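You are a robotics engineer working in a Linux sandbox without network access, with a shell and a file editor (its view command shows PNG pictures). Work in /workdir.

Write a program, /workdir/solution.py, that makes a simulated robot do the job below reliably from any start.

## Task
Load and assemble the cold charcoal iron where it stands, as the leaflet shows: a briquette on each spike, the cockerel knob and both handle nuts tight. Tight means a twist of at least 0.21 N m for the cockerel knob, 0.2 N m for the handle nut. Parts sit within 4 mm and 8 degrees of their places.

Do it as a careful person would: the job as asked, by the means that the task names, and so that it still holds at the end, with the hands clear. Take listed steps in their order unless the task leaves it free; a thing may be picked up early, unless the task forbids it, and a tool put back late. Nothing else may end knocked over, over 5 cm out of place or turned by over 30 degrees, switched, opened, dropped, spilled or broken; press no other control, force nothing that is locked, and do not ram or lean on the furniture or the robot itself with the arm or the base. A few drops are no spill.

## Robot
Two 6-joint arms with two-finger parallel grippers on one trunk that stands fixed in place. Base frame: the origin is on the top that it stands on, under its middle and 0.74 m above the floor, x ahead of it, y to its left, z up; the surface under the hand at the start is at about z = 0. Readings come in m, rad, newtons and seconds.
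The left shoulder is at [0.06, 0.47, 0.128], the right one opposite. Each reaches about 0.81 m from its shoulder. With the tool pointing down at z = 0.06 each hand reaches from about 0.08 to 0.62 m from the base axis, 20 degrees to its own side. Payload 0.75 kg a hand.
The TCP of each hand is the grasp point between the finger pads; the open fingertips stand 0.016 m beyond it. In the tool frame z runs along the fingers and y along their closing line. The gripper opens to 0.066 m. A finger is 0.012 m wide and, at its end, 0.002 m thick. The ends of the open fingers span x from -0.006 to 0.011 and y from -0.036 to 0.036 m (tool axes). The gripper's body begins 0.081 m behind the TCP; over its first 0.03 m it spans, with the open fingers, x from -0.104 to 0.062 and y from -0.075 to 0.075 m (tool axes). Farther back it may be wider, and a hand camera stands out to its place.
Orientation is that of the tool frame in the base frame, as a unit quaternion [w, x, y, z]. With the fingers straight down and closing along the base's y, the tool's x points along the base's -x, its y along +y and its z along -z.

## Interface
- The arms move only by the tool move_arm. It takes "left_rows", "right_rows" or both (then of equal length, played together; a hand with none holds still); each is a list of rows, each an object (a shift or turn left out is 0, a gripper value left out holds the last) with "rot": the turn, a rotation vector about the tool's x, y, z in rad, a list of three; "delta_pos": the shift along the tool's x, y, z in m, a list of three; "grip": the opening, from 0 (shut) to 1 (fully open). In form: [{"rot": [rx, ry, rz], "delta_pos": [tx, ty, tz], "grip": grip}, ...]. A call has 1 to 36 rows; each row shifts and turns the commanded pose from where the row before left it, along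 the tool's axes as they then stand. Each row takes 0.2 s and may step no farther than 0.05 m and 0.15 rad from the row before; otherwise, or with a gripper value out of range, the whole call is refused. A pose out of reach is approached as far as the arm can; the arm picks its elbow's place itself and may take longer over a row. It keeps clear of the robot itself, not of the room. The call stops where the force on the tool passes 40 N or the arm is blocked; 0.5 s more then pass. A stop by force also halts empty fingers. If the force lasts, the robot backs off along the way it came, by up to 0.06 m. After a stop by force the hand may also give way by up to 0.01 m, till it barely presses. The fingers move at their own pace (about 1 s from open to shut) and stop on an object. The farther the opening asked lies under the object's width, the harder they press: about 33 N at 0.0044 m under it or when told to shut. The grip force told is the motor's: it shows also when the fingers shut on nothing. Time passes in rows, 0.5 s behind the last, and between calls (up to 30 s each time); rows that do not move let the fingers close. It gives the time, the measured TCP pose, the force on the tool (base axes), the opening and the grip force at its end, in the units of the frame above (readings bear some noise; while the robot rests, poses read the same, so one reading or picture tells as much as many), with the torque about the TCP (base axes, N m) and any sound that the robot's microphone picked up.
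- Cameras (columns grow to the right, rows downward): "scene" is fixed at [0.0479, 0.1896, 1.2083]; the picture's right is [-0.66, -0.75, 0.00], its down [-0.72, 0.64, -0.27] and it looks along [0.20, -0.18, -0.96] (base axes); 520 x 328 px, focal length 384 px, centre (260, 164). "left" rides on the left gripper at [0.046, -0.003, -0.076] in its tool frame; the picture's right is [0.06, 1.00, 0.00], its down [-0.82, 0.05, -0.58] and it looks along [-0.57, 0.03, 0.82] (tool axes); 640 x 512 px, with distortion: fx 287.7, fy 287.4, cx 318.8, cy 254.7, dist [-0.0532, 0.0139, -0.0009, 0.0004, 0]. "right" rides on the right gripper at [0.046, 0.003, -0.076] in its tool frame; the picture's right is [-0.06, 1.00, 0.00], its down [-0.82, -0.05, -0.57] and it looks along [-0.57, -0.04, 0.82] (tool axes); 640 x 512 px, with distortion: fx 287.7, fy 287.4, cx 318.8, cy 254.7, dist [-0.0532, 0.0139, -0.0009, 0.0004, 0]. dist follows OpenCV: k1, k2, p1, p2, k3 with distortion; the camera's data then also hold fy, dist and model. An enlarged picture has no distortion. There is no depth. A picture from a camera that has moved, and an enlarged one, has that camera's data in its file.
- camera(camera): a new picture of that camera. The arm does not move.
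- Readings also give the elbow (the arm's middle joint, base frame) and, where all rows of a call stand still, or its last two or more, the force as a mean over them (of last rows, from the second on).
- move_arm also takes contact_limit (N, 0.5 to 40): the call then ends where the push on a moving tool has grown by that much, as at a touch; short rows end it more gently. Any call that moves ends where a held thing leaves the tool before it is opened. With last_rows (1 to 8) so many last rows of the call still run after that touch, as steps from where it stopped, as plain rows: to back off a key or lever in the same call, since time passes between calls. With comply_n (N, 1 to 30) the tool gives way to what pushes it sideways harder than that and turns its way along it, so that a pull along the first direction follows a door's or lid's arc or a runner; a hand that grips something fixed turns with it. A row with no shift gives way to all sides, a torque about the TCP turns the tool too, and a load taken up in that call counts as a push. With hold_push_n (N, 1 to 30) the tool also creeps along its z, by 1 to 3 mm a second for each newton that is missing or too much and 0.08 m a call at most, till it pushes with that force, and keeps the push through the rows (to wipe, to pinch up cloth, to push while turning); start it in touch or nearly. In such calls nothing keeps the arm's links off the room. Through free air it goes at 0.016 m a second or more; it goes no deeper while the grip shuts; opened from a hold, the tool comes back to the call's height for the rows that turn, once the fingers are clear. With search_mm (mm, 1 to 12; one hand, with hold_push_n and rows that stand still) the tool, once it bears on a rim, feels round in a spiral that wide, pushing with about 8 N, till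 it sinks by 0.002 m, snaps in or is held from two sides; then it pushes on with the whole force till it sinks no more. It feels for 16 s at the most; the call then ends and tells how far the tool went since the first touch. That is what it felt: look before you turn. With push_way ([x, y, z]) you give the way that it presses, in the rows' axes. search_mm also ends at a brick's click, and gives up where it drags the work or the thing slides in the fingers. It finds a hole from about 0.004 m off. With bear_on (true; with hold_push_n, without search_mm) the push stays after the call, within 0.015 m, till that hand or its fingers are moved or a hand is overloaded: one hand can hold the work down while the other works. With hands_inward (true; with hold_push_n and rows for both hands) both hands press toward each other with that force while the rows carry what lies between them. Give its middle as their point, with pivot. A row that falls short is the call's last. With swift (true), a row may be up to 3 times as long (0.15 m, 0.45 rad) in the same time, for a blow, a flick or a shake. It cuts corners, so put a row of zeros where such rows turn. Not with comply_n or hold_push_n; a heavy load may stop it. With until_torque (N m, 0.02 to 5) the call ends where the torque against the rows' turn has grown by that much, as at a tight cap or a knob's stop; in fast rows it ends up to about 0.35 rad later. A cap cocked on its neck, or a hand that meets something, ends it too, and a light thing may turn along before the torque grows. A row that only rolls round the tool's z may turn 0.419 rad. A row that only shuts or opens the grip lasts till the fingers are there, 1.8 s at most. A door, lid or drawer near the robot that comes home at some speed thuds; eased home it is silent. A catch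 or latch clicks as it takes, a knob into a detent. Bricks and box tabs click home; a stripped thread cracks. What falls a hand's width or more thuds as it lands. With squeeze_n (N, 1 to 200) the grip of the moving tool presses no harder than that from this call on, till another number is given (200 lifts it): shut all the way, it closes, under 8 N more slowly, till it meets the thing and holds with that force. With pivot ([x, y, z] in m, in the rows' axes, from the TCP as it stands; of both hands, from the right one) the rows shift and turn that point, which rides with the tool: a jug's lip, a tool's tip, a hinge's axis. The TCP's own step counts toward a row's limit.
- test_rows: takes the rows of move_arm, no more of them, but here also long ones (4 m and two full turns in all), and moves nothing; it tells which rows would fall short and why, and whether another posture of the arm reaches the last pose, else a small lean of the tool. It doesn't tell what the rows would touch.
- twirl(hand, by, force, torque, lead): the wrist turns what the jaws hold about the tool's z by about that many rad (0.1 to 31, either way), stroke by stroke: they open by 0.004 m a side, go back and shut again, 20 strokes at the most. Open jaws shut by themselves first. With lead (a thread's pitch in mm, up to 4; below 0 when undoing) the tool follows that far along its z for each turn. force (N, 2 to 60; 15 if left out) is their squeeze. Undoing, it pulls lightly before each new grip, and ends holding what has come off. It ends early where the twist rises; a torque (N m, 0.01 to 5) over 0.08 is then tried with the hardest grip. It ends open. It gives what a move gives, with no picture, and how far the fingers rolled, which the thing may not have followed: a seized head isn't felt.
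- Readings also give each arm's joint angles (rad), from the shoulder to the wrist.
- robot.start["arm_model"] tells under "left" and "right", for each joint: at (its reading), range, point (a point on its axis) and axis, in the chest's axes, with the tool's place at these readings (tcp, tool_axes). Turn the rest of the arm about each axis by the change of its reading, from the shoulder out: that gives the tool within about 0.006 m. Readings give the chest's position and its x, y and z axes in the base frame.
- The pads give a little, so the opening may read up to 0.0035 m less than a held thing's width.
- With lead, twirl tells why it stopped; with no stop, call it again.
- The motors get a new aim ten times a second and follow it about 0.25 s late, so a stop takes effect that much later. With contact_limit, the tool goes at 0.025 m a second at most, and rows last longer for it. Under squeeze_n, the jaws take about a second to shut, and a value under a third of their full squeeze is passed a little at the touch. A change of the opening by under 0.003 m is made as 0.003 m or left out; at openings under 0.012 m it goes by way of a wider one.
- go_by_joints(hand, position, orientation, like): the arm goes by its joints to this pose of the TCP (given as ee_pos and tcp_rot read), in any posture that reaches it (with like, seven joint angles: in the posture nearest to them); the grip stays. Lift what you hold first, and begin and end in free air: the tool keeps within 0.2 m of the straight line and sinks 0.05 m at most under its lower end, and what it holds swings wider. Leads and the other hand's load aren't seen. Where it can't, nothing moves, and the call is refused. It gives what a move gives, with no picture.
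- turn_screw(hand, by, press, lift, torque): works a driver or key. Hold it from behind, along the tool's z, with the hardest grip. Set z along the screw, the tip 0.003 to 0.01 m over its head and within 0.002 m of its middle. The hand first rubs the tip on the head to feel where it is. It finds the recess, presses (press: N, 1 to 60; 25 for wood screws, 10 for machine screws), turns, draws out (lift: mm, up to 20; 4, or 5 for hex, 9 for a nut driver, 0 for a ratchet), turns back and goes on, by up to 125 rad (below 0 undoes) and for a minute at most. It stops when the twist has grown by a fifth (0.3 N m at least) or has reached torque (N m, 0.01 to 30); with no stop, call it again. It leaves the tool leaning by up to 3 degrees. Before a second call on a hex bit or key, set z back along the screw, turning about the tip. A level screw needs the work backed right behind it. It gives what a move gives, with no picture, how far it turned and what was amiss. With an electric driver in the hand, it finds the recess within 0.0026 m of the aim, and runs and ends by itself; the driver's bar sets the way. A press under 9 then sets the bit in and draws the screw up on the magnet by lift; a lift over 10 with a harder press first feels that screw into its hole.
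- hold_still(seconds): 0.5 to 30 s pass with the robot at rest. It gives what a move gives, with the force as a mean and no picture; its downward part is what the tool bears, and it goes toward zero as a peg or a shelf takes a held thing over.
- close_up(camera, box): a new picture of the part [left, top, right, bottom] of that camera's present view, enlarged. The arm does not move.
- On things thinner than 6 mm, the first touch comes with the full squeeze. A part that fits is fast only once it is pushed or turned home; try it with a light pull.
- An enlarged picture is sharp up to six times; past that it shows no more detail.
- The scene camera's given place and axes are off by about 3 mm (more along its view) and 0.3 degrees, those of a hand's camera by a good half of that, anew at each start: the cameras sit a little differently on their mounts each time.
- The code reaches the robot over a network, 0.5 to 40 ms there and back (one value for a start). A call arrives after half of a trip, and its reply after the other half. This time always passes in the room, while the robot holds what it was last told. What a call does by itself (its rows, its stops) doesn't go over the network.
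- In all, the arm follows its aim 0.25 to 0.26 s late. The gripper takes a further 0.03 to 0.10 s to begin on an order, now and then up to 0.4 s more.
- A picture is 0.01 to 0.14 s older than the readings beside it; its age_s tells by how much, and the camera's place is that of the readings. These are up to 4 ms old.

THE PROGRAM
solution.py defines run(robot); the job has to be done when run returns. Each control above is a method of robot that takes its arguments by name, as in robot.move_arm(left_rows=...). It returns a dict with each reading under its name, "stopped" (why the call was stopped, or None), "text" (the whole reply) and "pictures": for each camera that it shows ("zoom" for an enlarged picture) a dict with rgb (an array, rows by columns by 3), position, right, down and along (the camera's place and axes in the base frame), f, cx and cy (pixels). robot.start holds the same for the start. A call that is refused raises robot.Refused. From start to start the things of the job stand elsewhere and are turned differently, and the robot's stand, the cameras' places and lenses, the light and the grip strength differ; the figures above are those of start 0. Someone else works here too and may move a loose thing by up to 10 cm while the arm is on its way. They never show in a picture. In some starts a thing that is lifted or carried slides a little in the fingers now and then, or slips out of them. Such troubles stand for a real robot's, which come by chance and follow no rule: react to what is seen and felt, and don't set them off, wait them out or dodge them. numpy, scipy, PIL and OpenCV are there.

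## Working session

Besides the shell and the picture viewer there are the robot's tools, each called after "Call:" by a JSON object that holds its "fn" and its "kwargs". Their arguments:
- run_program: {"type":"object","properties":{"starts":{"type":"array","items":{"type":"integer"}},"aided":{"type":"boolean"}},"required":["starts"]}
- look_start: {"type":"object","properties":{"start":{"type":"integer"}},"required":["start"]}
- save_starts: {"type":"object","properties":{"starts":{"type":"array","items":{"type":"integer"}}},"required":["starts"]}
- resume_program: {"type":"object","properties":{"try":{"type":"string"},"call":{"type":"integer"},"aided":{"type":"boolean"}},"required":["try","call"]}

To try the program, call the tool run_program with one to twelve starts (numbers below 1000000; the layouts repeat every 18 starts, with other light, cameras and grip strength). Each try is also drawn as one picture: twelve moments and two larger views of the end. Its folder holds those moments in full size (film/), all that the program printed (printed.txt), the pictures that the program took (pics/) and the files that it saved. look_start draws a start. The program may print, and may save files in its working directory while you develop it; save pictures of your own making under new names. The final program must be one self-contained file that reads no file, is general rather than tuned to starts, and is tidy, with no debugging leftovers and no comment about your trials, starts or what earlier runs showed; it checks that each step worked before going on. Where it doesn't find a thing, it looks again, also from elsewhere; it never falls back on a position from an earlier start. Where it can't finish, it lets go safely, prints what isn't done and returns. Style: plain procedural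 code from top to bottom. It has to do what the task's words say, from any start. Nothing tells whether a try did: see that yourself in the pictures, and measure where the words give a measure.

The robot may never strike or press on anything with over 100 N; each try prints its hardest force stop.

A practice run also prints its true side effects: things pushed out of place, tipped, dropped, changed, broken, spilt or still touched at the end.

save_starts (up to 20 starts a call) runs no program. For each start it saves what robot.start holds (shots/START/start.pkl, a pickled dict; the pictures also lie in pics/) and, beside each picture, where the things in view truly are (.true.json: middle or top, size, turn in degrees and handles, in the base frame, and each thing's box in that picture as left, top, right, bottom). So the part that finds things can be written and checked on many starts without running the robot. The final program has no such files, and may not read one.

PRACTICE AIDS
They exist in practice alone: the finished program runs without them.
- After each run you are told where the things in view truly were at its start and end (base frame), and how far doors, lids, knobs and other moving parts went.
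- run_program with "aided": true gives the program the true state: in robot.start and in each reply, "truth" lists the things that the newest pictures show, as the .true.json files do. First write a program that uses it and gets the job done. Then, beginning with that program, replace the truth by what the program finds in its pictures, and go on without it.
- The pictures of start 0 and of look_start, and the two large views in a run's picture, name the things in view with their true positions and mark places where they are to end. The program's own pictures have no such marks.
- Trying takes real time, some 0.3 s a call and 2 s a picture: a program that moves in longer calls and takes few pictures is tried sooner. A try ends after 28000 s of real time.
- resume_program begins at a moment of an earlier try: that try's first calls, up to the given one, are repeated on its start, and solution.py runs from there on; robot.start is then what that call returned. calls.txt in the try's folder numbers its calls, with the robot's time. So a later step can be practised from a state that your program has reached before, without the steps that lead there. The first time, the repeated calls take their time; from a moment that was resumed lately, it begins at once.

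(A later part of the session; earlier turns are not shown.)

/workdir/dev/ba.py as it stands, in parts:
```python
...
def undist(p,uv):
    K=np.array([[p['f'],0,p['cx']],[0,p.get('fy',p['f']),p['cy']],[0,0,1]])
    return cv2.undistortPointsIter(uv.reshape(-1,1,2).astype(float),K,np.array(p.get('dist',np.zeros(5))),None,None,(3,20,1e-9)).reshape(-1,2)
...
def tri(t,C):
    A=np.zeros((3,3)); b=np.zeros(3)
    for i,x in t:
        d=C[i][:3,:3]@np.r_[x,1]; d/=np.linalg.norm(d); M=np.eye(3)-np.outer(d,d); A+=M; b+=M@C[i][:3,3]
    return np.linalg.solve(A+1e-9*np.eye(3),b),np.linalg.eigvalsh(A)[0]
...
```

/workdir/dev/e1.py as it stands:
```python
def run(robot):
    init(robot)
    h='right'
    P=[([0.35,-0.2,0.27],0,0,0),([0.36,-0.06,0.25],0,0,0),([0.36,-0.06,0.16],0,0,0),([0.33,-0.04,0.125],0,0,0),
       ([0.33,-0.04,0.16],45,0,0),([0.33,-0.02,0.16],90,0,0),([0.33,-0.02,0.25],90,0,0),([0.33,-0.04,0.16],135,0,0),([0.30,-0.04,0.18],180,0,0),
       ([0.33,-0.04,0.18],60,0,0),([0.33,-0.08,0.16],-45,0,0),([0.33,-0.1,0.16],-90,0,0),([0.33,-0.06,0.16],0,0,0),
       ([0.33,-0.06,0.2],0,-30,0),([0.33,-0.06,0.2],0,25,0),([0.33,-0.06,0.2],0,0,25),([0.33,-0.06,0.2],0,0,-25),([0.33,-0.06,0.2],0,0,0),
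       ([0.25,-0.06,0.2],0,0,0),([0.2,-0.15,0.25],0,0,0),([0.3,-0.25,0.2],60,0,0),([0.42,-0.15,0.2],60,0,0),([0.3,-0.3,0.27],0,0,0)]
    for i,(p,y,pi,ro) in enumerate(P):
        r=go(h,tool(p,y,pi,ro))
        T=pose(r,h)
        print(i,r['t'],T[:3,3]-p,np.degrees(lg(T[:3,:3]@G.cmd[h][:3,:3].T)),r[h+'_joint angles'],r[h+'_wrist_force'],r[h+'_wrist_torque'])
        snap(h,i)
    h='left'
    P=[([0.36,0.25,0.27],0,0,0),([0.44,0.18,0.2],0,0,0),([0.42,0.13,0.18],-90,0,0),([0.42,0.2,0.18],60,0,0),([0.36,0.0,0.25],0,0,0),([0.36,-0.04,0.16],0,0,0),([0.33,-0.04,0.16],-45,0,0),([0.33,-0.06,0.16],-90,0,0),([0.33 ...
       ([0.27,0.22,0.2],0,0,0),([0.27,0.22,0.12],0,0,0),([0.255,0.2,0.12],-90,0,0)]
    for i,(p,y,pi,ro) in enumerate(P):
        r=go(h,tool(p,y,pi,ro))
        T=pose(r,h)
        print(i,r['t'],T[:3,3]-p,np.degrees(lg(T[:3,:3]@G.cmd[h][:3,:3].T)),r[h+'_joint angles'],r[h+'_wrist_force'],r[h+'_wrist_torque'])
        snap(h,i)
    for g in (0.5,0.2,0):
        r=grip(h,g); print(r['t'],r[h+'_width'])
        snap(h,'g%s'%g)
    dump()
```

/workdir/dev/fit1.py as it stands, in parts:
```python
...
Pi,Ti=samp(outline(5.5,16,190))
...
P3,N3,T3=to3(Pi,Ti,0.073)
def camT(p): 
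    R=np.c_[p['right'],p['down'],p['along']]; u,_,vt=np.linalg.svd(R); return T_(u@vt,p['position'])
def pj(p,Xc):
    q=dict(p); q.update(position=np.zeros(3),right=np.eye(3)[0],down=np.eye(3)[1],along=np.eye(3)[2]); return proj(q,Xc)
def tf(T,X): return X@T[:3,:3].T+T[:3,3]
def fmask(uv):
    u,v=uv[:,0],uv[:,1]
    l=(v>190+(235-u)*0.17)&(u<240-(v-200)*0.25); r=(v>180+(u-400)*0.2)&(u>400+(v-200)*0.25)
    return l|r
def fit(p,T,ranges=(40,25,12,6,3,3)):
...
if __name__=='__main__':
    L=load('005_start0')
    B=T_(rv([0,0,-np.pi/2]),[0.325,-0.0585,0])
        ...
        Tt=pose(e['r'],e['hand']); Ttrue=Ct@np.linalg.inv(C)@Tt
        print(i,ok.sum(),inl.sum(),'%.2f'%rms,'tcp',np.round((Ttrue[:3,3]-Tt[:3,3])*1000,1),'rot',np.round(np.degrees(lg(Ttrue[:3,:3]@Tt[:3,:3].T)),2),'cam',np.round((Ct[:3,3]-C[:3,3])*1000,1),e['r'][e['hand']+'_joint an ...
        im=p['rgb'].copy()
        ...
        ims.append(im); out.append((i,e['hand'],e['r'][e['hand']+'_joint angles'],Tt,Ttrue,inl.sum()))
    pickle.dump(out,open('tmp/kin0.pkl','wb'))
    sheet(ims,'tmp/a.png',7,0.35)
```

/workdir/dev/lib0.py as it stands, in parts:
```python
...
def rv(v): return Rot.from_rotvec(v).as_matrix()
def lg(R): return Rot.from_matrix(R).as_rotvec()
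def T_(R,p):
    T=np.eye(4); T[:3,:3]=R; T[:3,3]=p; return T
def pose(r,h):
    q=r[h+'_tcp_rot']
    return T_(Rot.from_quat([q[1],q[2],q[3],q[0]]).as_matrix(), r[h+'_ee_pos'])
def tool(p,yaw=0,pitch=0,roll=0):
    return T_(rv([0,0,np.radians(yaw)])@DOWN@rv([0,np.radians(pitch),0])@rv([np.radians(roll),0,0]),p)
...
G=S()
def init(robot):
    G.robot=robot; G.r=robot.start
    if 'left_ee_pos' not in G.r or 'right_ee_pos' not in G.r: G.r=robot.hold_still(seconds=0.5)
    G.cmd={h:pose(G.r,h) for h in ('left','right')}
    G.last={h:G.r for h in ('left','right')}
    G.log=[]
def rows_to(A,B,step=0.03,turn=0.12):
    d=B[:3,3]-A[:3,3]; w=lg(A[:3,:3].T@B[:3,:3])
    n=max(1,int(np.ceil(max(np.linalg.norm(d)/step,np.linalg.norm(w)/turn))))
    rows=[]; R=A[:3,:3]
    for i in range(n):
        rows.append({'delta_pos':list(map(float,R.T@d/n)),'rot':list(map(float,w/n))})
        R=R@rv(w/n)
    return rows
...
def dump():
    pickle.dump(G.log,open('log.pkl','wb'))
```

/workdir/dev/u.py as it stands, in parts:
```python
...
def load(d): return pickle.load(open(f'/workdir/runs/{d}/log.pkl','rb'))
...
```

```bash
cd /workdir; cat > dev/ba2.py <<'EOF'
import sys; sys.path.insert(0,'dev')
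from ba import *
import scipy.sparse as sp
from scipy.sparse.linalg import spsolve
L=load('005_start0')[:35]; TR=pickle.load(open('tmp/tr_005_start0.pkl','rb'))
B=T_(rv([0,0,-np.pi/2]),[0.325,-0.0585,0])
C0=[camT(e['pic']) for e in L]
C=[c.copy() for c in C0]
def edges(p,T):
    g=cv2.GaussianBlur(p['rgb'].astype(np.float32)[...,:2].mean(2),(0,0),0.6)
    X=tf(T,P3); uv=pj(p,X); t=pj(p,tf(T,P3+T3*1e-3))-uv; t/=np.linalg.norm(t,axis=1)[:,None]; n=np.c_[t[:,1],-t[:,0]]
    n*=np.sign(((pj(p,tf(T,P3+N3*1e-3))-uv)*n).sum(1))[:,None]
    ok=(uv[:,0]>5)&(uv[:,0]<634)&(uv[:,1]>5)&(uv[:,1]<506)&~fmask(uv)
    s=np.arange(-4,4.1,0.5); pts=uv[:,None]+n[:,None]*s[None,:,None]
    v=ni.map_coordinates(g,[pts[...,1]-0.5,pts[...,0]-0.5],order=3,mode='nearest'); v/=v.mean(1,keepdims=True)
    d=v[:,2:]-v[:,:-2]; ss=s[1:-1]
    k=np.clip(d.argmax(1),1,len(ss)-2); i=np.arange(len(k)); a,b,c=d[i,k-1],d[i,k],d[i,k+1]
    off=ss[k]+0.5*np.clip(0.5*(a-c)/(a-2*b+c-1e-9),-1,1); ok&=(b>0.2)&(abs(off)<2)
    x=undist(p,uv+n*off[:,None])
    return np.where(ok)[0],x[ok]
E=[]
for i,e in enumerate(L):
    if i<23 or 27<=i<32:
        T,*_=fit(e['pic'],np.linalg.inv(C0[i])@B); k,x=edges(e['pic'],T); E+=[(i,a,b) for a,b in zip(k,x)]
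ei=np.array([e[0] for e in E]); ek=np.array([e[1] for e in E]); ex=np.array([e[2] for e in E])
for i in range(23): 
    Tt=pose(L[i]['r'],'right'); D=T_(rv(np.radians([0,2,-3])),[0,0,0]); D[:3,3]=Tt[:3,3]-D[:3,:3]@Tt[:3,3]+[0.001,-0.007,0.002]; C[i]=D@C0[i]
X=[];oi=[];ok_=[];ox=[]
for t in TR:
    x,ev=tri(t,C)
    if ev<0.002 or not -0.1<x[2]<0.4 or not all((x-C[i][:3,3])@C[i][:3,2]>0.05 for i,_ in t): continue
    for i,u in t: oi.append(i); ok_.append(len(X)); ox.append(u)
    X.append(x)
X=np.array(X);oi=np.array(oi);ok_=np.array(ok_);ox=np.array(ox); nC=len(C); C=np.array(C); C0=np.array(C0)
grp=np.where(abs(Ti[:,0])<1e-6,np.where(Pi[:,0]<20,0,1),2+np.clip((Pi[:,0]-95)//20,0,4).astype(int))
ng=7
def res(C,X,g):
    d=np.einsum('nji,nj->ni',C[oi,:3,:3],X[ok_]-C[oi,:3,3]); r1=(d[:,:2]/d[:,2:]-ox)*288
    P=tf(B,P3+N3*g[grp][:,None])[ek]; Tw=(T3@B[:3,:3].T)[ek]
    a=np.einsum('nji,nj->ni',C[ei,:3,:3],P-C[ei,:3,3]); b=np.einsum('nji,nj->ni',C[ei,:3,:3],Tw); l=np.cross(a,b); l/=np.linalg.norm(l[:,:2],axis=1)[:,None]
    r2=((l[:,:2]*ex).sum(1)+l[:,2])*288
    r3=np.c_[(C[:,:3,3]-C0[:,:3,3])/0.02,Rot.from_matrix(C[:,:3,:3]@C0[:,:3,:3].transpose(0,2,1)).as_rotvec()/0.2]
    return np.r_[r1.ravel(),r2,r3.ravel(),g[0]*1e5,g[1]*1e5]
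def upd(C,X,g,x):
    c=x[:6*nC].reshape(-1,6); C=C.copy(); C[:,:3,3]+=c[:,:3]; C[:,:3,:3]=Rot.from_rotvec(c[:,3:]).as_matrix()@C[:,:3,:3]
    return C,X+x[6*nC:-ng].reshape(-1,3),g+x[-ng:]
g=np.zeros(ng); N=6*nC+X.size+ng
rc=np.r_[np.repeat(oi,2),ei,np.repeat(np.arange(nC),6)]; rp=np.repeat(ok_,2)
for it,sc in enumerate([10,10,5,5,3,2,1,1,.5,.5,.5,.4,.4,.4,.4,.4]):
    r=res(C,X,g); I=[];Jx=[];V=[]
    for j in range(6):
        x=np.zeros(N); x[j:6*nC:6]=1e-6; d=(res(*upd(C,X,g,x))-r)/1e-6; I.append(np.arange(len(rc))); Jx.append(rc*6+j); V.append(d[:len(rc)])
    for j in range(3):
        x=np.zeros(N); x[6*nC+j:-ng:3]=1e-6; d=(res(*upd(C,X,g,x))-r)/1e-6; I.append(np.arange(len(rp))); Jx.append(6*nC+rp*3+j); V.append(d[:len(rp)])
    for j in range(ng):
        x=np.zeros(N); x[N-ng+j]=1e-6; d=(res(*upd(C,X,g,x))-r)/1e-6; I.append(np.arange(len(r))); Jx.append(np.full(len(r),N-ng+j)); V.append(d)
    J=sp.csr_matrix((np.concatenate(V),(np.concatenate(I),np.concatenate(Jx))),shape=(len(r),N))
    w=1/(1+(r/sc)**2); w[len(rp)+len(ei):]=1
    H=J.T@sp.diags(w)@J+sp.eye(N)*10
    C,X,g=upd(C,X,g,-spsolve(H.tocsc(),J.T@(w*r)))
print(np.median(abs(r[:len(rp)])),np.median(abs(r[len(rp):len(rp)+len(ei)])),g*1000)
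cov=np.linalg.inv(H.toarray())*0.09
out=[]
for i,e in enumerate(L):
    Tt=pose(e['r'],e['hand']); Tt=T_(C0[i][:3,:3]@np.linalg.inv(C0[i][:3,:3])@Tt[:3,:3],Tt[:3,3]); Tr=C[i]@np.linalg.inv(C0[i])@Tt
    sd=np.sqrt(np.diag(cov)[6*i:6*i+6])
    print(i,'tcp',np.round((Tr[:3,3]-Tt[:3,3])*1000,1),'rot',np.round(np.degrees(lg(Tr[:3,:3]@Tt[:3,:3].T)),2),'sd %.1f %.2f'%(sd[:3].max()*1000,np.degrees(sd[3:].max())),np.array(e['r'][e['hand']+'_joint angles'])[[0,1,3,4,5,6]],e['r'][e['hand']+'_wrist_force'])
    out.append(dict(hand=e['hand'],r=e['r'],C0=C0[i],C=C[i],cov=cov[6*i:6*i+6,6*i:6*i+6]))
pickle.dump(out,open('tmp/kin0.pkl','wb'))
EOF
time python3 dev/ba2.py
```

```text
0.10917320475819459 0.07452097382933776 [ 0.0001 -0.0004  0.4405  0.3415  0.4001  0.6529  0.9795]
0 tcp [-1.3 -5.6  2.6] rot [-0.41  2.07 -3.14] sd 0.3 0.05 [ 0.749  0.133  1.262 -0.002  1.751  0.745] [-9.8, -7.7, -8.3]
1 tcp [ 0.  -6.9  2.9] rot [-0.71  1.87 -2.96] sd 0.2 0.04 [ 0.939  0.712  0.403 -0.005  2.033  0.934] [-10.6, -14.1, -8.7]
2 tcp [-0.2 -5.9  3.1] rot [-0.67  1.82 -3.24] sd 0.1 0.03 [ 0.939  0.579  0.988 -0.005  1.602  0.941] [14.1, 18.8, 4.1]
3 tcp [ 0.1 -5.8  3.3] rot [-0.74  1.75 -3.28] sd 0.1 0.04 [ 1.012  0.579  1.094 -0.005  1.487  1.011] [10.0, 15.5, 2.3]
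4 tcp [ 0.1 -7.3  3.3] rot [-0.93  1.75 -3.28] sd 0.1 0.04 [ 1.011  0.578  0.995 -0.005  1.599  0.229] [-2.3, -2.0, -6.8]
5 tcp [ 1.3 -8.4  3.2] rot [-1.13  1.53 -3.27] sd 0.1 0.04 [ 1.028  0.63   0.864 -0.007  1.655 -0.538] [-9.9, -15.0, -3.9]
6 tcp [ 1.7 -9.8  3.1] rot [-1.1   1.66 -2.95] sd 0.2 0.05 [ 1.03   0.799  0.302 -0.007  2.04  -0.539] [-6.3, -11.7, -4.5]
7 tcp [ 2.7 -7.9  3. ] rot [-1.04  1.44 -3.24] sd 0.4 0.13 [ 1.009  0.576  1.054 -0.007  1.534 -1.34 ] [11.1, 18.2, 3.0]
8 tcp [ 3.9 -7.6  2.9] rot [-0.89  1.25 -3.38] sd 0.4 0.12 [ 1.058  0.51   1.103 -0.009  1.543 -2.077] [9.6, 16.6, 1.4]
9 tcp [ 0.4 -8.   3.1] rot [-0.95  1.79 -3.16] sd 0.1 0.04 [ 1.011  0.543  1.014 -0.005  1.59  -0.04 ] [-8.8, -13.6, -4.0]
10 tcp [ 0.8 -4.2  2.6] rot [-0.68  1.81 -3.35] sd 0.3 0.08 [ 0.97   0.442  1.271 -0.007  1.449  1.751] [10.4, 15.9, 1.8]
11 tcp [ 1.8 -4.1  2.5] rot [-0.54  1.5  -3.23] sd 0.8 0.25 [ 0.942  0.382  1.365 -0.005  1.414  2.51 ] [9.7, 14.4, 1.0]
12 tcp [-0.2 -5.9  2.7] rot [-0.68  1.82 -3.43] sd 0.1 0.04 [ 0.986  0.48   1.185 -0.005  1.484  0.995] [-9.0, -14.5, -4.8]
13 tcp [ 0.9 -7.4  0. ] rot [ 0.86  1.48 -3.85] sd 0.2 0.04 [ 1.175  0.325  1.408 -0.504  1.251  1.295] [5.9, 14.9, 2.2]
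14 tcp [ 1.5 -6.3  5.5] rot [-1.89  1.65 -2.26] sd 0.3 0.06 [0.857 0.733 0.672 0.346 2.007 0.965] [-15.2, -17.2, -8.4]
15 tcp [ 0.1 -5.9  4.6] rot [-1.17  0.94 -3.06] sd 0.2 0.04 [ 1.     0.855  0.421 -0.045  2.18   0.981] [-9.3, -14.0, -6.0]
16 tcp [-0.7 -5.2  3. ] rot [-0.42  3.67 -1.82] sd 0.1 0.03 [0.799 0.232 1.569 0.552 1.058 0.66 ] [8.5, 10.0, 0.2]
17 tcp [-0.3 -5.9  3.5] rot [-0.96  2.34 -2.78] sd 0.2 0.04 [0.906 0.431 1.147 0.195 1.536 0.937] [-9.5, -11.1, -5.9]
18 tcp [ 0.5 -6.4  4.1] rot [-1.11  2.24 -2.78] sd 0.2 0.04 [1.051 0.288 1.349 0.188 1.461 1.065] [8.8, 12.8, 3.8]
19 tcp [-0.1 -6.6  5.6] rot [-1.14  2.5  -2.83] sd 0.4 0.05 [ 1.044 -0.077  1.669  0.187  1.494  1.068] [4.6, 10.1, 3.7]
20 tcp [-1.2 -6.   2.4] rot [-0.67  2.5  -3.13] sd 0.3 0.04 [ 0.641 -0.098  1.927  0.204  1.326 -0.424] [0.7, -0.7, 5.3]
21 tcp [-0.7 -6.3  2.7] rot [-0.78  2.51 -2.77] sd 0.2 0.03 [ 0.639  0.421  1.246  0.201  1.503 -0.394] [-12.0, -8.2, -4.2]
22 tcp [-1.2 -3.5  2.9] rot [-0.26  2.59 -2.75] sd 0.5 0.09 [ 0.45  -0.192  1.834  0.201  1.555  0.469] [8.8, 4.3, 2.0]
23 tcp [-3.1  2.5 -9.2] rot [-1.84 -1.76 -0.98] sd 3.2 0.48 [ 0.635  0.051  1.367 -0.007  1.728  0.625] [-7.4, 5.1, -6.9]
24 tcp [-2.  -2.9 -2.7] rot [-0.87 -0.84  0.35] sd 1.7 0.42 [ 0.653  0.429  1.066 -0.007  1.66   0.646] [-10.0, 7.9, -3.8]
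25 tcp [ 18.5 -27.6  12.1] rot [-14.95   7.96  22.26] sd 5.5 1.44 [ 0.757  0.503  1.014 -0.01   1.634 -0.808] [-10.8, 11.0, -4.3]
26 tcp [ 69.5 -26.9  22.7] rot [ -0.87 -25.85 -27.94] sd 5.8 2.20 [ 0.646  0.342  1.299 -0.01   1.525  1.682] [13.9, -10.7, 2.5]
27 tcp [-0.6 -1.3  0.1] rot [-1.35 -0.06 -0.74] sd 0.4 0.08 [ 0.927  0.808  0.283 -0.014  2.047  1.19 ] [-4.7, 6.2, -1.9]
28 tcp [-1.1 -0.8 -1.2] rot [-1.32  0.05 -0.55] sd 0.2 0.06 [ 0.951  0.869  0.482 -0.014  1.792  1.213] [0.4, -2.1, 4.0]
29 tcp [-0.9 -1.8 -1.3] rot [-1.32  0.27 -0.41] sd 0.1 0.04 [ 1.005  0.834  0.613 -0.016  1.733  0.49 ] [15.4, -24.3, 3.0]
30 tcp [-0.7 -2.4 -1.4] rot [-1.15  0.4  -0.59] sd 0.2 0.08 [ 1.012  0.972  0.304 -0.016  1.876 -0.236] [2.9, -4.6, 2.7]
31 tcp [-1.9 -1.  -1.4] rot [-1.21 -0.03 -0.6 ] sd 0.1 0.05 [ 1.009  0.792  0.689 -0.014  1.691  2.108] [15.2, -23.4, 2.9]
32 tcp [-0.  0. -0.] rot [-0. -0.  0.] sd 6.0 2.91 [ 0.99  -0.232  1.991 -0.014  1.382  1.319] [4.0, -8.3, 0.5]
33 tcp [0. 0. 0.] rot [0. 0. 0.] sd 6.0 2.91 [ 0.986 -0.162  2.19  -0.014  1.108  1.316] [0.1, 0.1, 4.1]
34 tcp [128.   27.4   1.5] rot [ 25.53 -45.07 -16.65] sd 5.8 0.67 [ 1.056 -0.112  2.149 -0.019  1.11  -0.171] [-3.1, 5.9, -1.4]
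real	0m4.772s
user	0m4.695s
sys	0m0.309s
```

```bash
cd /workdir; cat > dev/kin.py <<'EOF'
import sys; sys.path.insert(0,'dev')
from lib0 import *
from scipy.optimize import least_squares
def Rz(a): return rv([0,0,a])
def Ry(a): return rv([0,a,0])
def Rx(a): return rv([a,0,0])
def tr(*p): return T_(np.eye(3),p)
def frames(h,q):
    s=1 if h=='right' else -1
    F=[]
    T=tr(0.06,-0.47*s,0.128)@T_(Rz(s*q[0]),0); F.append((T[:3,3],s*T[:3,2]))
    T=T@T_(Ry(q[1]),0); F.append((T[:3,3],T[:3,1]))
    T=T@tr(0.05955,0,0.3)@T_(Ry(q[2]-np.pi/2),0); F.append((T[:3,3],T[:3,1]))
    T=T@tr(0.2,0,0)@T_(Rx(s*q[3]),0); F.append((T[:3,3],s*T[:3,0]))
    T=T@tr(0.1,0,0)@T_(Ry(q[4]),0); F.append((T[:3,3],T[:3,1]))
    T=T@T_(Rx(s*q[5]),0); F.append((T[:3,3],s*T[:3,0]))
    return T@tr(0.2,0,0)@T_(Ry(np.pi/2),0),F
def Q(r,h): return np.array(r[h+'_joint angles'])[[0,1,3,4,5,6]]
def jac(h,q):
    T,F=frames(h,q); return np.array([np.r_[np.cross(a,T[:3,3]-p),a] for p,a in F]).T
def ikfix(h,q,T):
    for i in range(6):
        A,_=frames(h,q); e=np.r_[T[:3,3]-A[:3,3],lg(T[:3,:3]@A[:3,:3].T)]
        q=q+np.linalg.solve(jac(h,q),e)
    return q
if __name__=='__main__':
    D=pickle.load(open('tmp/kin0.pkl','rb'))
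    for d in D[::4]:
        h=d['hand']; A,_=frames(h,Q(d['r'],h)); T=pose(d['r'],h)
        print(h,(A[:3,3]-T[:3,3])*1000,np.degrees(lg(A[:3,:3]@T[:3,:3].T)), (np.linalg.inv(T)@d['C0'])[:3].ravel())
    D=D[:23]; h='right'
    M=np.mean([np.linalg.inv(pose(d['r'],h))@d['C0'] for d in D],0); u,_,vt=np.linalg.svd(M[:3,:3]); M[:3,:3]=u@vt
    for d in D:
        d['T']=d['C0']@np.linalg.inv(M); d['q']=ikfix(h,Q(d['r'],h),d['T']); d['W']=np.linalg.cholesky(np.linalg.inv(d['cov']+np.diag([1e-4]*3+[3e-4]*3)**2)).T
    def grav(q):
        T,F=frames(h,q); ms=[(0.8,(F[1][0]+F[2][0])/2,2),(0.32,(F[2][0]+F[3][0])/2,3),(0.41,(F[3][0]+F[4][0])/2,4),(0.8,F[4][0]*0.55+T[:3,3]*0.45,6)]
        return np.array([sum(np.cross(c-F[j][0],[0,0,-9.81*m])@F[j][1] for m,c,n in ms if j<n) for j in range(6)])
    for d in D: d['g']=grav(d['q']); d['tau']=jac(h,d['q']).T@np.r_[d['r'][h+'_wrist_force'],d['r'][h+'_wrist_torque']]
    def se3(x): return T_(rv(x[3:]),x[:3])
    def model(x,d):
        q=d['q']+x['off']+x['grav']*d['g']+x['gain']*d['q']+x['tau']*d['tau']+x['sin']*np.sin(d['q'])+x['cos']*np.cos(d['q'])
        return se3(x['base'])@frames(h,q)[0]@se3(x['mount'])@M
    pri=dict(off=0.1,grav=0.01,gain=0.02,tau=0.01,base=0.01,mount=0.05,sin=0.03,cos=0.03)
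    for use in (['off','mount'],['off','mount','base'],['off','mount','grav'],['off','mount','grav','tau'],['off','mount','grav','gain'],['off','mount','grav','sin','cos'],['off','mount','grav','base']):
        def un(v):
            x={k:np.zeros(6) for k in pri}
            for i,k in enumerate(use): x[k]=v[6*i:6*i+6]*pri[k]
            return x
        def err(v):
            x=un(v); o=[]
            for d in D:
                C=model(x,d); o.append(np.r_[C[:3,3]-d['C'][:3,3],lg(C[:3,:3]@d['C'][:3,:3].T)])
            return np.array(o)
        s=least_squares(lambda v:np.r_[np.concatenate([d['W']@e for d,e in zip(D,err(v))]),v],np.zeros(6*len(use)))
        e=err(s.x); print(use,'cost %.0f'%(2*s.cost),'rms',np.sqrt((e[:,:3]**2).mean(0))*1000,np.degrees(np.sqrt((e[:,3:]**2).mean(0))))
        for k in use: print('    ',k,un(s.x)[k])
EOF
time python3 dev/kin.py
```

```text
right [-0.5899  0.1133 -0.1763] [-0.0253  0.1088  0.0941] [-0.0594 -0.8171 -0.5734  0.0467  0.9982 -0.0478 -0.0353  0.0029  0.0014 -0.5745  0.8185 -0.0766]
right [ 0.0428  0.0757 -0.3342] [-0.088  -0.0468 -0.0136] [-0.0591 -0.8173 -0.5732  0.0465  0.9982 -0.0473 -0.0356  0.0033  0.002  -0.5743  0.8186 -0.0765]
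right [ 0.3586  0.1897 -0.1761] [ 0.0592 -0.0476 -0.0155] [-0.059  -0.8163 -0.5746  0.0462  0.9983 -0.049  -0.0329  0.0023 -0.0013 -0.5755  0.8178 -0.0766]
right [-0.0792  0.1091 -0.7118] [-0.0525  0.1093  0.0827] [-0.0594 -0.8172 -0.5733  0.0464  0.9982 -0.0481 -0.0348  0.003   0.0009 -0.5743  0.8186 -0.0765]
right [-0.2475  0.3296  0.0516] [ 0.059   0.0383 -0.0559] [-0.0603 -0.8165 -0.5742  0.0469  0.9982 -0.0482 -0.0362  0.0032  0.0019 -0.5753  0.8179 -0.076 ]
right [ 0.1197 -0.2435  0.192 ] [-0.0283 -0.1088  0.0195] [-0.0597 -0.8176 -0.5727  0.0466  0.9982 -0.0476 -0.0361  0.0033  0.0022 -0.5738  0.819  -0.0767]
left [-0.0601 -0.4316  0.3841] [-0.0199 -0.0873 -0.1394] [ 0.0596 -0.8158 -0.5752  0.0458  0.9982  0.0495  0.0332 -0.0029  0.0014 -0.5762  0.8173 -0.0759]
left [-0.2623 -0.0897 -0.8721] [ 0.0901  0.0471 -0.1001] [ 0.0604 -0.8164 -0.5743  0.0462  0.9982  0.0497  0.0342 -0.0032  0.0006 -0.5753  0.818  -0.0759]
left [ 0.1185 -0.3568 -0.3549] [-0.066   0.0576 -0.0553] [ 0.061  -0.8173 -0.573   0.0462  0.9981  0.0504  0.0345 -0.003   0.0007 -0.574   0.8188 -0.0758]
['off', 'mount'] cost 2427 rms [0.9137 0.8642 0.7214] [0.1912 0.1972 0.1017]
     off [-0.0142  0.0032 -0.0075  0.0126  0.0311  0.0348]
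     mount [ 0.0014  0.0002 -0.0021 -0.002   0.0066  0.0087]
['off', 'mount', 'base'] cost 384 rms [0.2343 0.2267 0.5369] [0.0526 0.0806 0.0712]
     off [-0.0048 -0.0038 -0.0051  0.0114  0.0337  0.043 ]
     mount [ 0.0019  0.0004 -0.0024 -0.0011  0.0037  0.0107]
     base [ 0.0037 -0.0019 -0.0008  0.0019  0.006   0.0016]
['off', 'mount', 'grav'] cost 2060 rms [0.7467 0.9223 0.7082] [0.1824 0.1725 0.0981]
     off [-0.0147  0.0107 -0.0097  0.0134  0.0335  0.0344]
     mount [ 0.0015  0.0001 -0.0019 -0.0027  0.0053  0.0086]
     grav [ 0.     -0.0009 -0.0002  0.0048  0.0063  0.    ]
['off', 'mount', 'grav', 'tau'] cost 2009 rms [0.7462 0.8952 0.7145] [0.1829 0.1747 0.0928]
     off [-0.0147  0.0107 -0.0115  0.0134  0.0339  0.0345]
     mount [ 0.0015  0.0001 -0.0017 -0.0028  0.0054  0.0086]
     grav [ 0.     -0.0009  0.0002  0.0041  0.0077 -0.    ]
     tau [ 0.0003  0.0001  0.     -0.0015 -0.      0.0131]
['off', 'mount', 'grav', 'gain'] cost 1912 rms [0.7412 0.8954 0.7197] [0.1872 0.1672 0.0923]
     off [-0.0178  0.0171 -0.0289  0.0135  0.0329  0.0344]
     mount [ 0.0015  0.0002 -0.0014 -0.0028  0.0054  0.0086]
     grav [ 0.     -0.0023  0.0043  0.0476  0.0076  0.    ]
     gain [ 0.0031  0.0084  0.0012  0.027   0.0014 -0.0004]
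['off', 'mount', 'grav', 'sin', 'cos'] cost 1700 rms [0.7338 0.8301 0.7191] [0.1739 0.177  0.1007]
     off [-0.0434  0.0494 -0.0618  0.0341  0.0507  0.0342]
     mount [ 0.0014  0.0003 -0.0016 -0.0033  0.0056  0.0086]
     grav [ 0.     -0.0115  0.0127  0.0122  0.0068 -0.    ]
     sin [ 0.0233  0.0621  0.0058  0.0036 -0.0164 -0.0003]
     cos [ 0.0173  0.0109 -0.0014 -0.0214 -0.0052  0.0003]
['off', 'mount', 'grav', 'base'] cost 371 rms [0.2328 0.2111 0.537 ] [0.0462 0.0851 0.0716]
     off [-0.0045 -0.0065 -0.0034  0.0114  0.0337  0.0435]
     mount [ 0.0019  0.0005 -0.0023 -0.001   0.0037  0.0109]
     grav [ 0.      0.0003 -0.      0.0015 -0.0012  0.    ]
     base [ 0.0041 -0.0017 -0.0007  0.0026  0.0057  0.0018]
real	0m4.798s
user	0m4.906s
sys	0m0.066s
```

```bash
cd /workdir; python3 - <<'EOF'
src=open('dev/kin.py').read()
a=src.index('def Rz'); b=src.index("if __name__")
open('dev/kin_core.py','w').write(src[a:b])
EOF
cat > dev/e3.py <<'EOF'
def run(robot):
    init(robot)
    rng=np.random.default_rng(0)
    H=('left','right'); qc={h:ikfix(h,Q(G.r,h),G.cmd[h]) for h in H}
    log=[]
    def goq(qs,n=None,hold=0):
        rows={}
        n=n or int(np.ceil(max(np.abs(qs[h]-qc[h]).max() for h in H)/0.05))
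        for h in H:
            rows[h]=[]
            for i in range(n):
                B=frames(h,qc[h]+(qs[h]-qc[h])*(i+1)/n)[0]; rows[h]+=rows_to(G.cmd[h],B,1,1); G.cmd[h]=B
            rows[h]+=[{}]*hold
        r=robot.move_arm(left_rows=rows['left'],right_rows=rows['right'])
        if r['stopped'] or 'short' in r['text']: print(r['text'])
        for h in H: qc[h]=qs[h].copy()
        log.append(dict(qc={h:qc[h].copy() for h in H},r=r))
    for pl,pr in [([0.33,0.08,0.17],[0.33,-0.12,0.17]),([0.3,0.2,0.15],[0.25,-0.3,0.15]),([0.42,0.2,0.18],[0.48,-0.33,0.17])]:
        q0={h:ikfix(h,qc[h],tool(p,y)) for h,p,y in zip(H,(pl,pr),(-30,30))}
        goq(q0)
        goq(q0,1)
        seq=list(np.arange(1,13)*0.002)+list(0.024-np.arange(1,25)*0.002)
        for s in seq: goq({h:q0[h]+s*np.array([1,-1,1,1,-1,1]) for h in H},1)
        for k in range(12):
            goq({h:q0[h]+rng.uniform(-0.04,0.04,6) for h in H},[1,2,4][k%3])
            if k%2: goq(qc,1)
    pickle.dump(log,open('log.pkl','wb'))
EOF
cat dev/lib0.py dev/kin_core.py dev/e3.py > solution.py
```

```text
(no output)
```

Call:
{"fn": "run_program", "kwargs": {"starts": [0,4]}}

```text
start 0: the program crashed; ended at 135 s after 164 calls; force stops 0; side effects: none; picture: runs/007_start0/film.png
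truly, at the start (base frame, m): fire grate middle [0.255, 0.219, 0.033], turned 61.0 degrees; charcoal briquette middle [0.25, -0.225, 0.029], turned -90.0 degrees; charcoal briquette middle [0.211, -0.377, 0.029], turned -133.0 degrees; charcoal briquette middle [0.128, -0.284, 0.021], turned -117.0 degrees; charcoal briquette middle [0.31, -0.225, 0.029], turned -90.0 degrees; charcoal briquette middle [0.298, -0.336, 0.029], turned -107.0 degrees; charcoal briquette middle [0.182, -0.267, 0.012], turned 52.0 degrees; iron lid middle [0.422, 0.177, 0.056], turned -90.0 degrees; handle post middle [0.5, -0.042, 0.036], turned -136.0 degrees; handle post middle [0.409, -0.045, 0.036], turned -70.0 degrees; wooden handle middle [0.515, -0.385, 0.017], turned -25.0 degrees; cockerel knob middle [0.447, -0.095, 0.018], turned 104.0 degrees; handle nut middle [0.435, -0.202, 0.016], turned -15.0 degrees; handle nut middle [0.382, -0.303, 0.016], turned -136.0 degrees; teal t-shirt middle [0.389, 0.459, 0.036], its own corners (two of the hem, then the upper outer ends) [[0.385, 0.538, 0.005], [0.393, 0.466, 0.005], [0.291, 0.41, 0.005], [0.466, 0.514, 0.005]], the middle of its top edge [0.366, 0.375, 0.009], 21% lying open; washing tray middle [0.38, 0.462, 0.03], turned -90.0 degrees
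truly, at the end (base frame, m): fire grate middle [0.255, 0.219, 0.033], turned 61.0 degrees; charcoal briquette middle [0.25, -0.225, 0.029], turned -90.0 degrees; charcoal briquette middle [0.211, -0.377, 0.029], turned -133.0 degrees; charcoal briquette middle [0.128, -0.284, 0.021], turned -117.0 degrees; charcoal briquette middle [0.31, -0.225, 0.029], turned -90.0 degrees; charcoal briquette middle [0.298, -0.336, 0.029], turned -107.0 degrees; charcoal briquette middle [0.182, -0.267, 0.012], turned 52.0 degrees; iron lid middle [0.422, 0.177, 0.056], turned -90.0 degrees; handle post middle [0.5, -0.042, 0.036], turned -136.0 degrees; handle post middle [0.409, -0.045, 0.036], turned -70.0 degrees; wooden handle middle [0.515, -0.385, 0.017], turned -25.0 degrees; cockerel knob middle [0.447, -0.095, 0.018], turned 104.0 degrees; handle nut middle [0.435, -0.202, 0.016], turned -15.0 degrees; handle nut middle [0.382, -0.303, 0.016], turned -136.0 degrees; charcoal iron body middle [0.325, -0.058, 0.049], turned -90.0 degrees; beige work board middle [0.36, -0.05, 0.011], turned -90.0 degrees
Traceback (most recent call last):
  File "solution.py", line 96, in run
    goq({h:q0[h]+rng.uniform(-0.04,0.04,6) for h in H},[1,2,4][k%3])
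    ~~~^^^^^^^^^^^^^^^^^^^^^^^^^^^^^^^^^^^^^^^^^^^^^^^^^^^^^^^^^^^^^
  File "solution.py", line 85, in goq
    r=robot.move_arm(left_rows=rows['left'],right_rows=rows['right'])
Refused: row 1 steps farther than a row can; nothing moved

start 4: the program crashed; ended at 138 s after 164 calls; force stops 0; side effects: none; picture: runs/007_start4/film.png
truly, at the start (base frame, m): fire grate middle [0.231, 0.204, 0.033], turned -124.0 degrees; charcoal briquette middle [0.158, -0.231, 0.021], turned -101.0 degrees; charcoal briquette middle [0.184, -0.381, 0.012], turned 88.0 degrees; charcoal briquette middle [0.256, -0.288, 0.029], turned 47.0 degrees; charcoal briquette middle [0.503, -0.28, 0.029], turned -99.0 degrees; charcoal briquette middle [0.298, -0.375, 0.029], turned -10.0 degrees; charcoal briquette middle [0.116, -0.288, 0.021], turned 104.0 degrees; iron lid middle [0.422, 0.177, 0.056], turned -90.0 degrees; handle post middle [0.504, -0.05, 0.036], turned -42.0 degrees; handle post middle [0.458, -0.24, 0.036], turned 13.0 degrees; wooden handle middle [0.421, -0.382, 0.018], turned 38.0 degrees; cockerel knob middle [0.514, 0.08, 0.015], turned 98.0 degrees; handle nut middle [0.44, -0.171, 0.016], turned -102.0 degrees; handle nut middle [0.318, -0.427, 0.016], turned 109.0 degrees; teal t-shirt middle [0.389, 0.459, 0.036], its own corners (two of the hem, then the upper outer ends) [[0.385, 0.538, 0.005], [0.393, 0.466, 0.005], [0.291, 0.41, 0.005], [0.466, 0.514, 0.005]], the middle of its top edge [0.366, 0.375, 0.009], 21% lying open; washing tray middle [0.38, 0.462, 0.03], turned -90.0 degrees
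truly, at the end (base frame, m): fire grate middle [0.231, 0.204, 0.033], turned -124.0 degrees; charcoal briquette middle [0.158, -0.231, 0.021], turned -101.0 degrees; charcoal briquette middle [0.184, -0.381, 0.012], turned 88.0 degrees; charcoal briquette middle [0.256, -0.288, 0.029], turned 47.0 degrees; charcoal briquette middle [0.503, -0.28, 0.029], turned -99.0 degrees; charcoal briquette middle [0.298, -0.375, 0.029], turned -10.0 degrees; charcoal briquette middle [0.116, -0.288, 0.021], turned 104.0 degrees; iron lid middle [0.422, 0.177, 0.056], turned -90.0 degrees; handle post middle [0.504, -0.05, 0.036], turned -42.0 degrees; handle post middle [0.458, -0.24, 0.036], turned 13.0 degrees; wooden handle middle [0.421, -0.382, 0.018], turned 38.0 degrees; cockerel knob middle [0.514, 0.08, 0.015], turned 98.0 degrees; handle nut middle [0.44, -0.171, 0.016], turned -102.0 degrees; handle nut middle [0.318, -0.427, 0.016], turned 109.0 degrees; charcoal iron body middle [0.325, -0.058, 0.049], turned -90.0 degrees; beige work board middle [0.36, -0.05, 0.011], turned -90.0 degrees
Traceback (most recent call last):
  File "solution.py", line 96, in run
    goq({h:q0[h]+rng.uniform(-0.04,0.04,6) for h in H},[1,2,4][k%3])
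    ~~~^^^^^^^^^^^^^^^^^^^^^^^^^^^^^^^^^^^^^^^^^^^^^^^^^^^^^^^^^^^^^
  File "solution.py", line 85, in goq
    r=robot.move_arm(left_rows=rows['left'],right_rows=rows['right'])
Refused: row 1 steps farther than a row can; nothing moved
```

```bash
cd /workdir; sed -i 's/\[1,2,4\]\[k%3\]/[2,3,6][k%3]/' dev/e3.py; sed -i 's/        log.append(dict(qc={h:qc\[h\].copy() for h in H},r=r))/&; pickle.dump(log,open("log.pkl","wb"))/' dev/e3.py; cat dev/lib0.py dev/kin_core.py dev/e3.py > solution.py
```

```text
(no output)
```

Call:
{"fn": "run_program", "kwargs": {"starts": [0,9]}}

```text
start 0: the program ran to its end; ended at 149 s after 168 calls; force stops 0; side effects: none; picture: runs/008_start0/film.png
truly, at the start (base frame, m): fire grate middle [0.255, 0.219, 0.033], turned 61.0 degrees; charcoal briquette middle [0.25, -0.225, 0.029], turned -90.0 degrees; charcoal briquette middle [0.211, -0.377, 0.029], turned -133.0 degrees; charcoal briquette middle [0.128, -0.284, 0.021], turned -117.0 degrees; charcoal briquette middle [0.31, -0.225, 0.029], turned -90.0 degrees; charcoal briquette middle [0.298, -0.336, 0.029], turned -107.0 degrees; charcoal briquette middle [0.182, -0.267, 0.012], turned 52.0 degrees; iron lid middle [0.422, 0.177, 0.056], turned -90.0 degrees; handle post middle [0.5, -0.042, 0.036], turned -136.0 degrees; handle post middle [0.409, -0.045, 0.036], turned -70.0 degrees; wooden handle middle [0.515, -0.385, 0.017], turned -25.0 degrees; cockerel knob middle [0.447, -0.095, 0.018], turned 104.0 degrees; handle nut middle [0.435, -0.202, 0.016], turned -15.0 degrees; handle nut middle [0.382, -0.303, 0.016], turned -136.0 degrees; teal t-shirt middle [0.389, 0.459, 0.036], its own corners (two of the hem, then the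 upper outer ends) [[0.385, 0.538, 0.005], [0.393, 0.466, 0.005], [0.291, 0.41, 0.005], [0.466, 0.514, 0.005]], the middle of its top edge [0.366, 0.375, 0.009], 21% lying open; washing tray middle [0.38, 0.462, 0.03], turned -90.0 degrees
truly, at the end (base frame, m): fire grate middle [0.255, 0.219, 0.033], turned 61.0 degrees; charcoal briquette middle [0.25, -0.225, 0.029], turned -90.0 degrees; charcoal briquette middle [0.211, -0.377, 0.029], turned -133.0 degrees; charcoal briquette middle [0.128, -0.284, 0.021], turned -117.0 degrees; charcoal briquette middle [0.31, -0.225, 0.029], turned -90.0 degrees; charcoal briquette middle [0.298, -0.336, 0.029], turned -107.0 degrees; charcoal briquette middle [0.182, -0.267, 0.012], turned 52.0 degrees; iron lid middle [0.422, 0.177, 0.056], turned -90.0 degrees; handle post middle [0.5, -0.042, 0.036], turned -136.0 degrees; handle post middle [0.409, -0.045, 0.036], turned -70.0 degrees; wooden handle middle [0.515, -0.385, 0.017], turned -25.0 degrees; cockerel knob middle [0.447, -0.095, 0.018], turned 104.0 degrees; handle nut middle [0.435, -0.202, 0.016], turned -15.0 degrees; handle nut middle [0.382, -0.303, 0.016], turned -136.0 degrees; teal t-shirt middle [0.389, 0.459, 0.036], its own corners (two of the hem, then the upper outer ends) [[0.385, 0.538, 0.005], [0.393, 0.466, 0.005], [0.291, 0.41, 0.005], [0.466, 0.514, 0.005]], the middle of its top edge [0.366, 0.375, 0.009], 21% lying open; charcoal iron body middle [0.325, -0.058, 0.049], turned -90.0 degrees

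start 9: the program ran to its end; ended at 156 s after 168 calls; force stops 0; side effects: none; picture: runs/008_start9/film.png
truly, at the start (base frame, m): fire grate middle [0.28, 0.213, 0.033], turned -90.0 degrees; charcoal briquette middle [0.182, -0.274, 0.012], turned 60.0 degrees; charcoal briquette middle [0.31, -0.385, 0.029], turned 40.0 degrees; charcoal briquette middle [0.232, -0.364, 0.029], turned -163.0 degrees; charcoal briquette middle [0.31, -0.225, 0.029], turned -90.0 degrees; charcoal briquette middle [0.289, -0.281, 0.029], turned -169.0 degrees; charcoal briquette middle [0.132, -0.278, 0.021], turned 24.0 degrees; iron lid middle [0.422, 0.177, 0.056], turned -90.0 degrees; handle post middle [0.38, -0.23, 0.036], turned 80.0 degrees; handle post middle [0.436, -0.234, 0.036], turned 81.0 degrees; wooden handle middle [0.427, -0.399, 0.018], turned 136.0 degrees; cockerel knob middle [0.487, -0.015, 0.018], turned -39.0 degrees; handle nut middle [0.485, -0.255, 0.016], turned -157.0 degrees; handle nut middle [0.375, -0.286, 0.016], turned 159.0 degrees; teal t-shirt middle [0.389, 0.459, 0.036], its own corners (two of the hem, then the upper outer ends) [[0.385, 0.538, 0.005], [0.393, 0.466, 0.005], [0.291, 0.41, 0.005], [0.466, 0.514, 0.005]], the middle of its top edge [0.366, 0.375, 0.009], 21% lying open; washing tray middle [0.38, 0.462, 0.03], turned -90.0 degrees
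truly, at the end (base frame, m): fire grate middle [0.28, 0.213, 0.033], turned -90.0 degrees; charcoal briquette middle [0.182, -0.274, 0.012], turned 60.0 degrees; charcoal briquette middle [0.31, -0.385, 0.029], turned 40.0 degrees; charcoal briquette middle [0.232, -0.364, 0.029], turned -163.0 degrees; charcoal briquette middle [0.31, -0.225, 0.029], turned -90.0 degrees; charcoal briquette middle [0.289, -0.281, 0.029], turned -169.0 degrees; charcoal briquette middle [0.132, -0.278, 0.021], turned 24.0 degrees; iron lid middle [0.422, 0.177, 0.056], turned -90.0 degrees; handle post middle [0.38, -0.23, 0.036], turned 80.0 degrees; handle post middle [0.436, -0.234, 0.036], turned 81.0 degrees; wooden handle middle [0.427, -0.399, 0.018], turned 136.0 degrees; cockerel knob middle [0.487, -0.015, 0.018], turned -39.0 degrees; handle nut middle [0.485, -0.255, 0.016], turned -157.0 degrees; handle nut middle [0.375, -0.286, 0.016], turned 159.0 degrees; teal t-shirt middle [0.389, 0.459, 0.036], its own corners (two of the hem, then the upper outer ends) [[0.385, 0.538, 0.005], [0.393, 0.466, 0.005], [0.291, 0.41, 0.005], [0.466, 0.514, 0.005]], the middle of its top edge [0.366, 0.375, 0.009], 21% lying open; washing tray middle [0.38, 0.462, 0.03], turned -90.0 degrees
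```

```bash
cd /workdir; python3 -c "import matplotlib; print(matplotlib.__version__)"; ls runs
```

```text
002_start1
003_start4
004_start0
005_start0
006_start0
006_start15
006_start16
006_start17
006_start6
007_start0
007_start4
008_start0
008_start9Traceback (most recent call last):
  File "<string>", line 1, in <module>
    import matplotlib; print(matplotlib.__version__)
    ^^^^^^^^^^^^^^^^^
ModuleNotFoundError: No module named 'matplotlib'
```

```bash
cd /workdir; cat >> dev/u.py <<'EOF'
def plot(series,w=500,h=220,title='',dots=False):
    im=np.full((h,w,3),255,np.uint8)
    xs=np.concatenate([s[0] for s in series]); ys=np.concatenate([s[1] for s in series])
    x0,x1,y0,y1=xs.min(),xs.max()+1e-9,ys.min(),ys.max()+1e-9
    f=lambda x,y:(int(35+(x-x0)/(x1-x0)*(w-40)),int(h-15-(y-y0)/(y1-y0)*(h-35)))
    if y0<0<y1: cv2.line(im,f(x0,0),f(x1,0),(200,200,200))
    for (x,y),c in zip(series,[(255,0,0),(0,0,255),(0,160,0),(0,0,0),(200,0,200),(0,180,180)]*5):
        pts=[f(a,b) for a,b in zip(x,y)]
        if not dots: cv2.polylines(im,[np.array(pts)],False,c)
        for q in pts: cv2.circle(im,q,1,c,-1)
    for y in (y0,y1): cv2.putText(im,'%.3g'%y,(0,f(x0,y)[1]),0,0.35,(0,0,0))
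    for x in (x0,x1): cv2.putText(im,'%.3g'%x,(f(x,y0)[0]-25,h-2),0,0.35,(0,0,0))
    cv2.putText(im,title,(60,12),0,0.4,(0,0,0)); return im
EOF
cat > dev/a3.py <<'EOF'
import sys; sys.path.insert(0,'dev')
from u import *; from kin import *
ims=[]
D={}
for s in (0,9):
  L=load(f'008_start{s}')
  for h in ('left','right'):
    qc=np.array([e['qc'][h] for e in L]); q=np.array([ikfix(h,Q(e['r'],h),pose(e['r'],h)) for e in L]); qr=np.array([Q(e['r'],h) for e in L])
    tau=np.array([jac(h,a).T@np.r_[e['r'][h+'_wrist_force'],e['r'][h+'_wrist_torque']] for a,e in zip(q,L)])
    D[s,h]=(qc,q,qr,tau)
x=np.arange(168)
for j in range(6):
    ims.append(plot([(x,(D[k][0]-D[k][2])[:,j]*1000) for k in [(0,'right'),(9,'right')]],760,200,'cmd-q j%d'%j))
    ims.append(plot([((D[k][0]-D[k][2])[:,j]*1000,D[k][3][:,j]) for k in D],380,200,'tau vs cmd-q',True))
    ims.append(plot([(x[:40],(D[0,'right'][i][:40,j]-D[0,'right'][0][0,j])*1000) for i in (0,1,2)],380,200,'stairs'))
cv2.imwrite('tmp/a.png',np.vstack([np.hstack(ims[i:i+3]) for i in range(0,18,3)]))
EOF
python3 dev/a3.py
```

```text
(no output)
```

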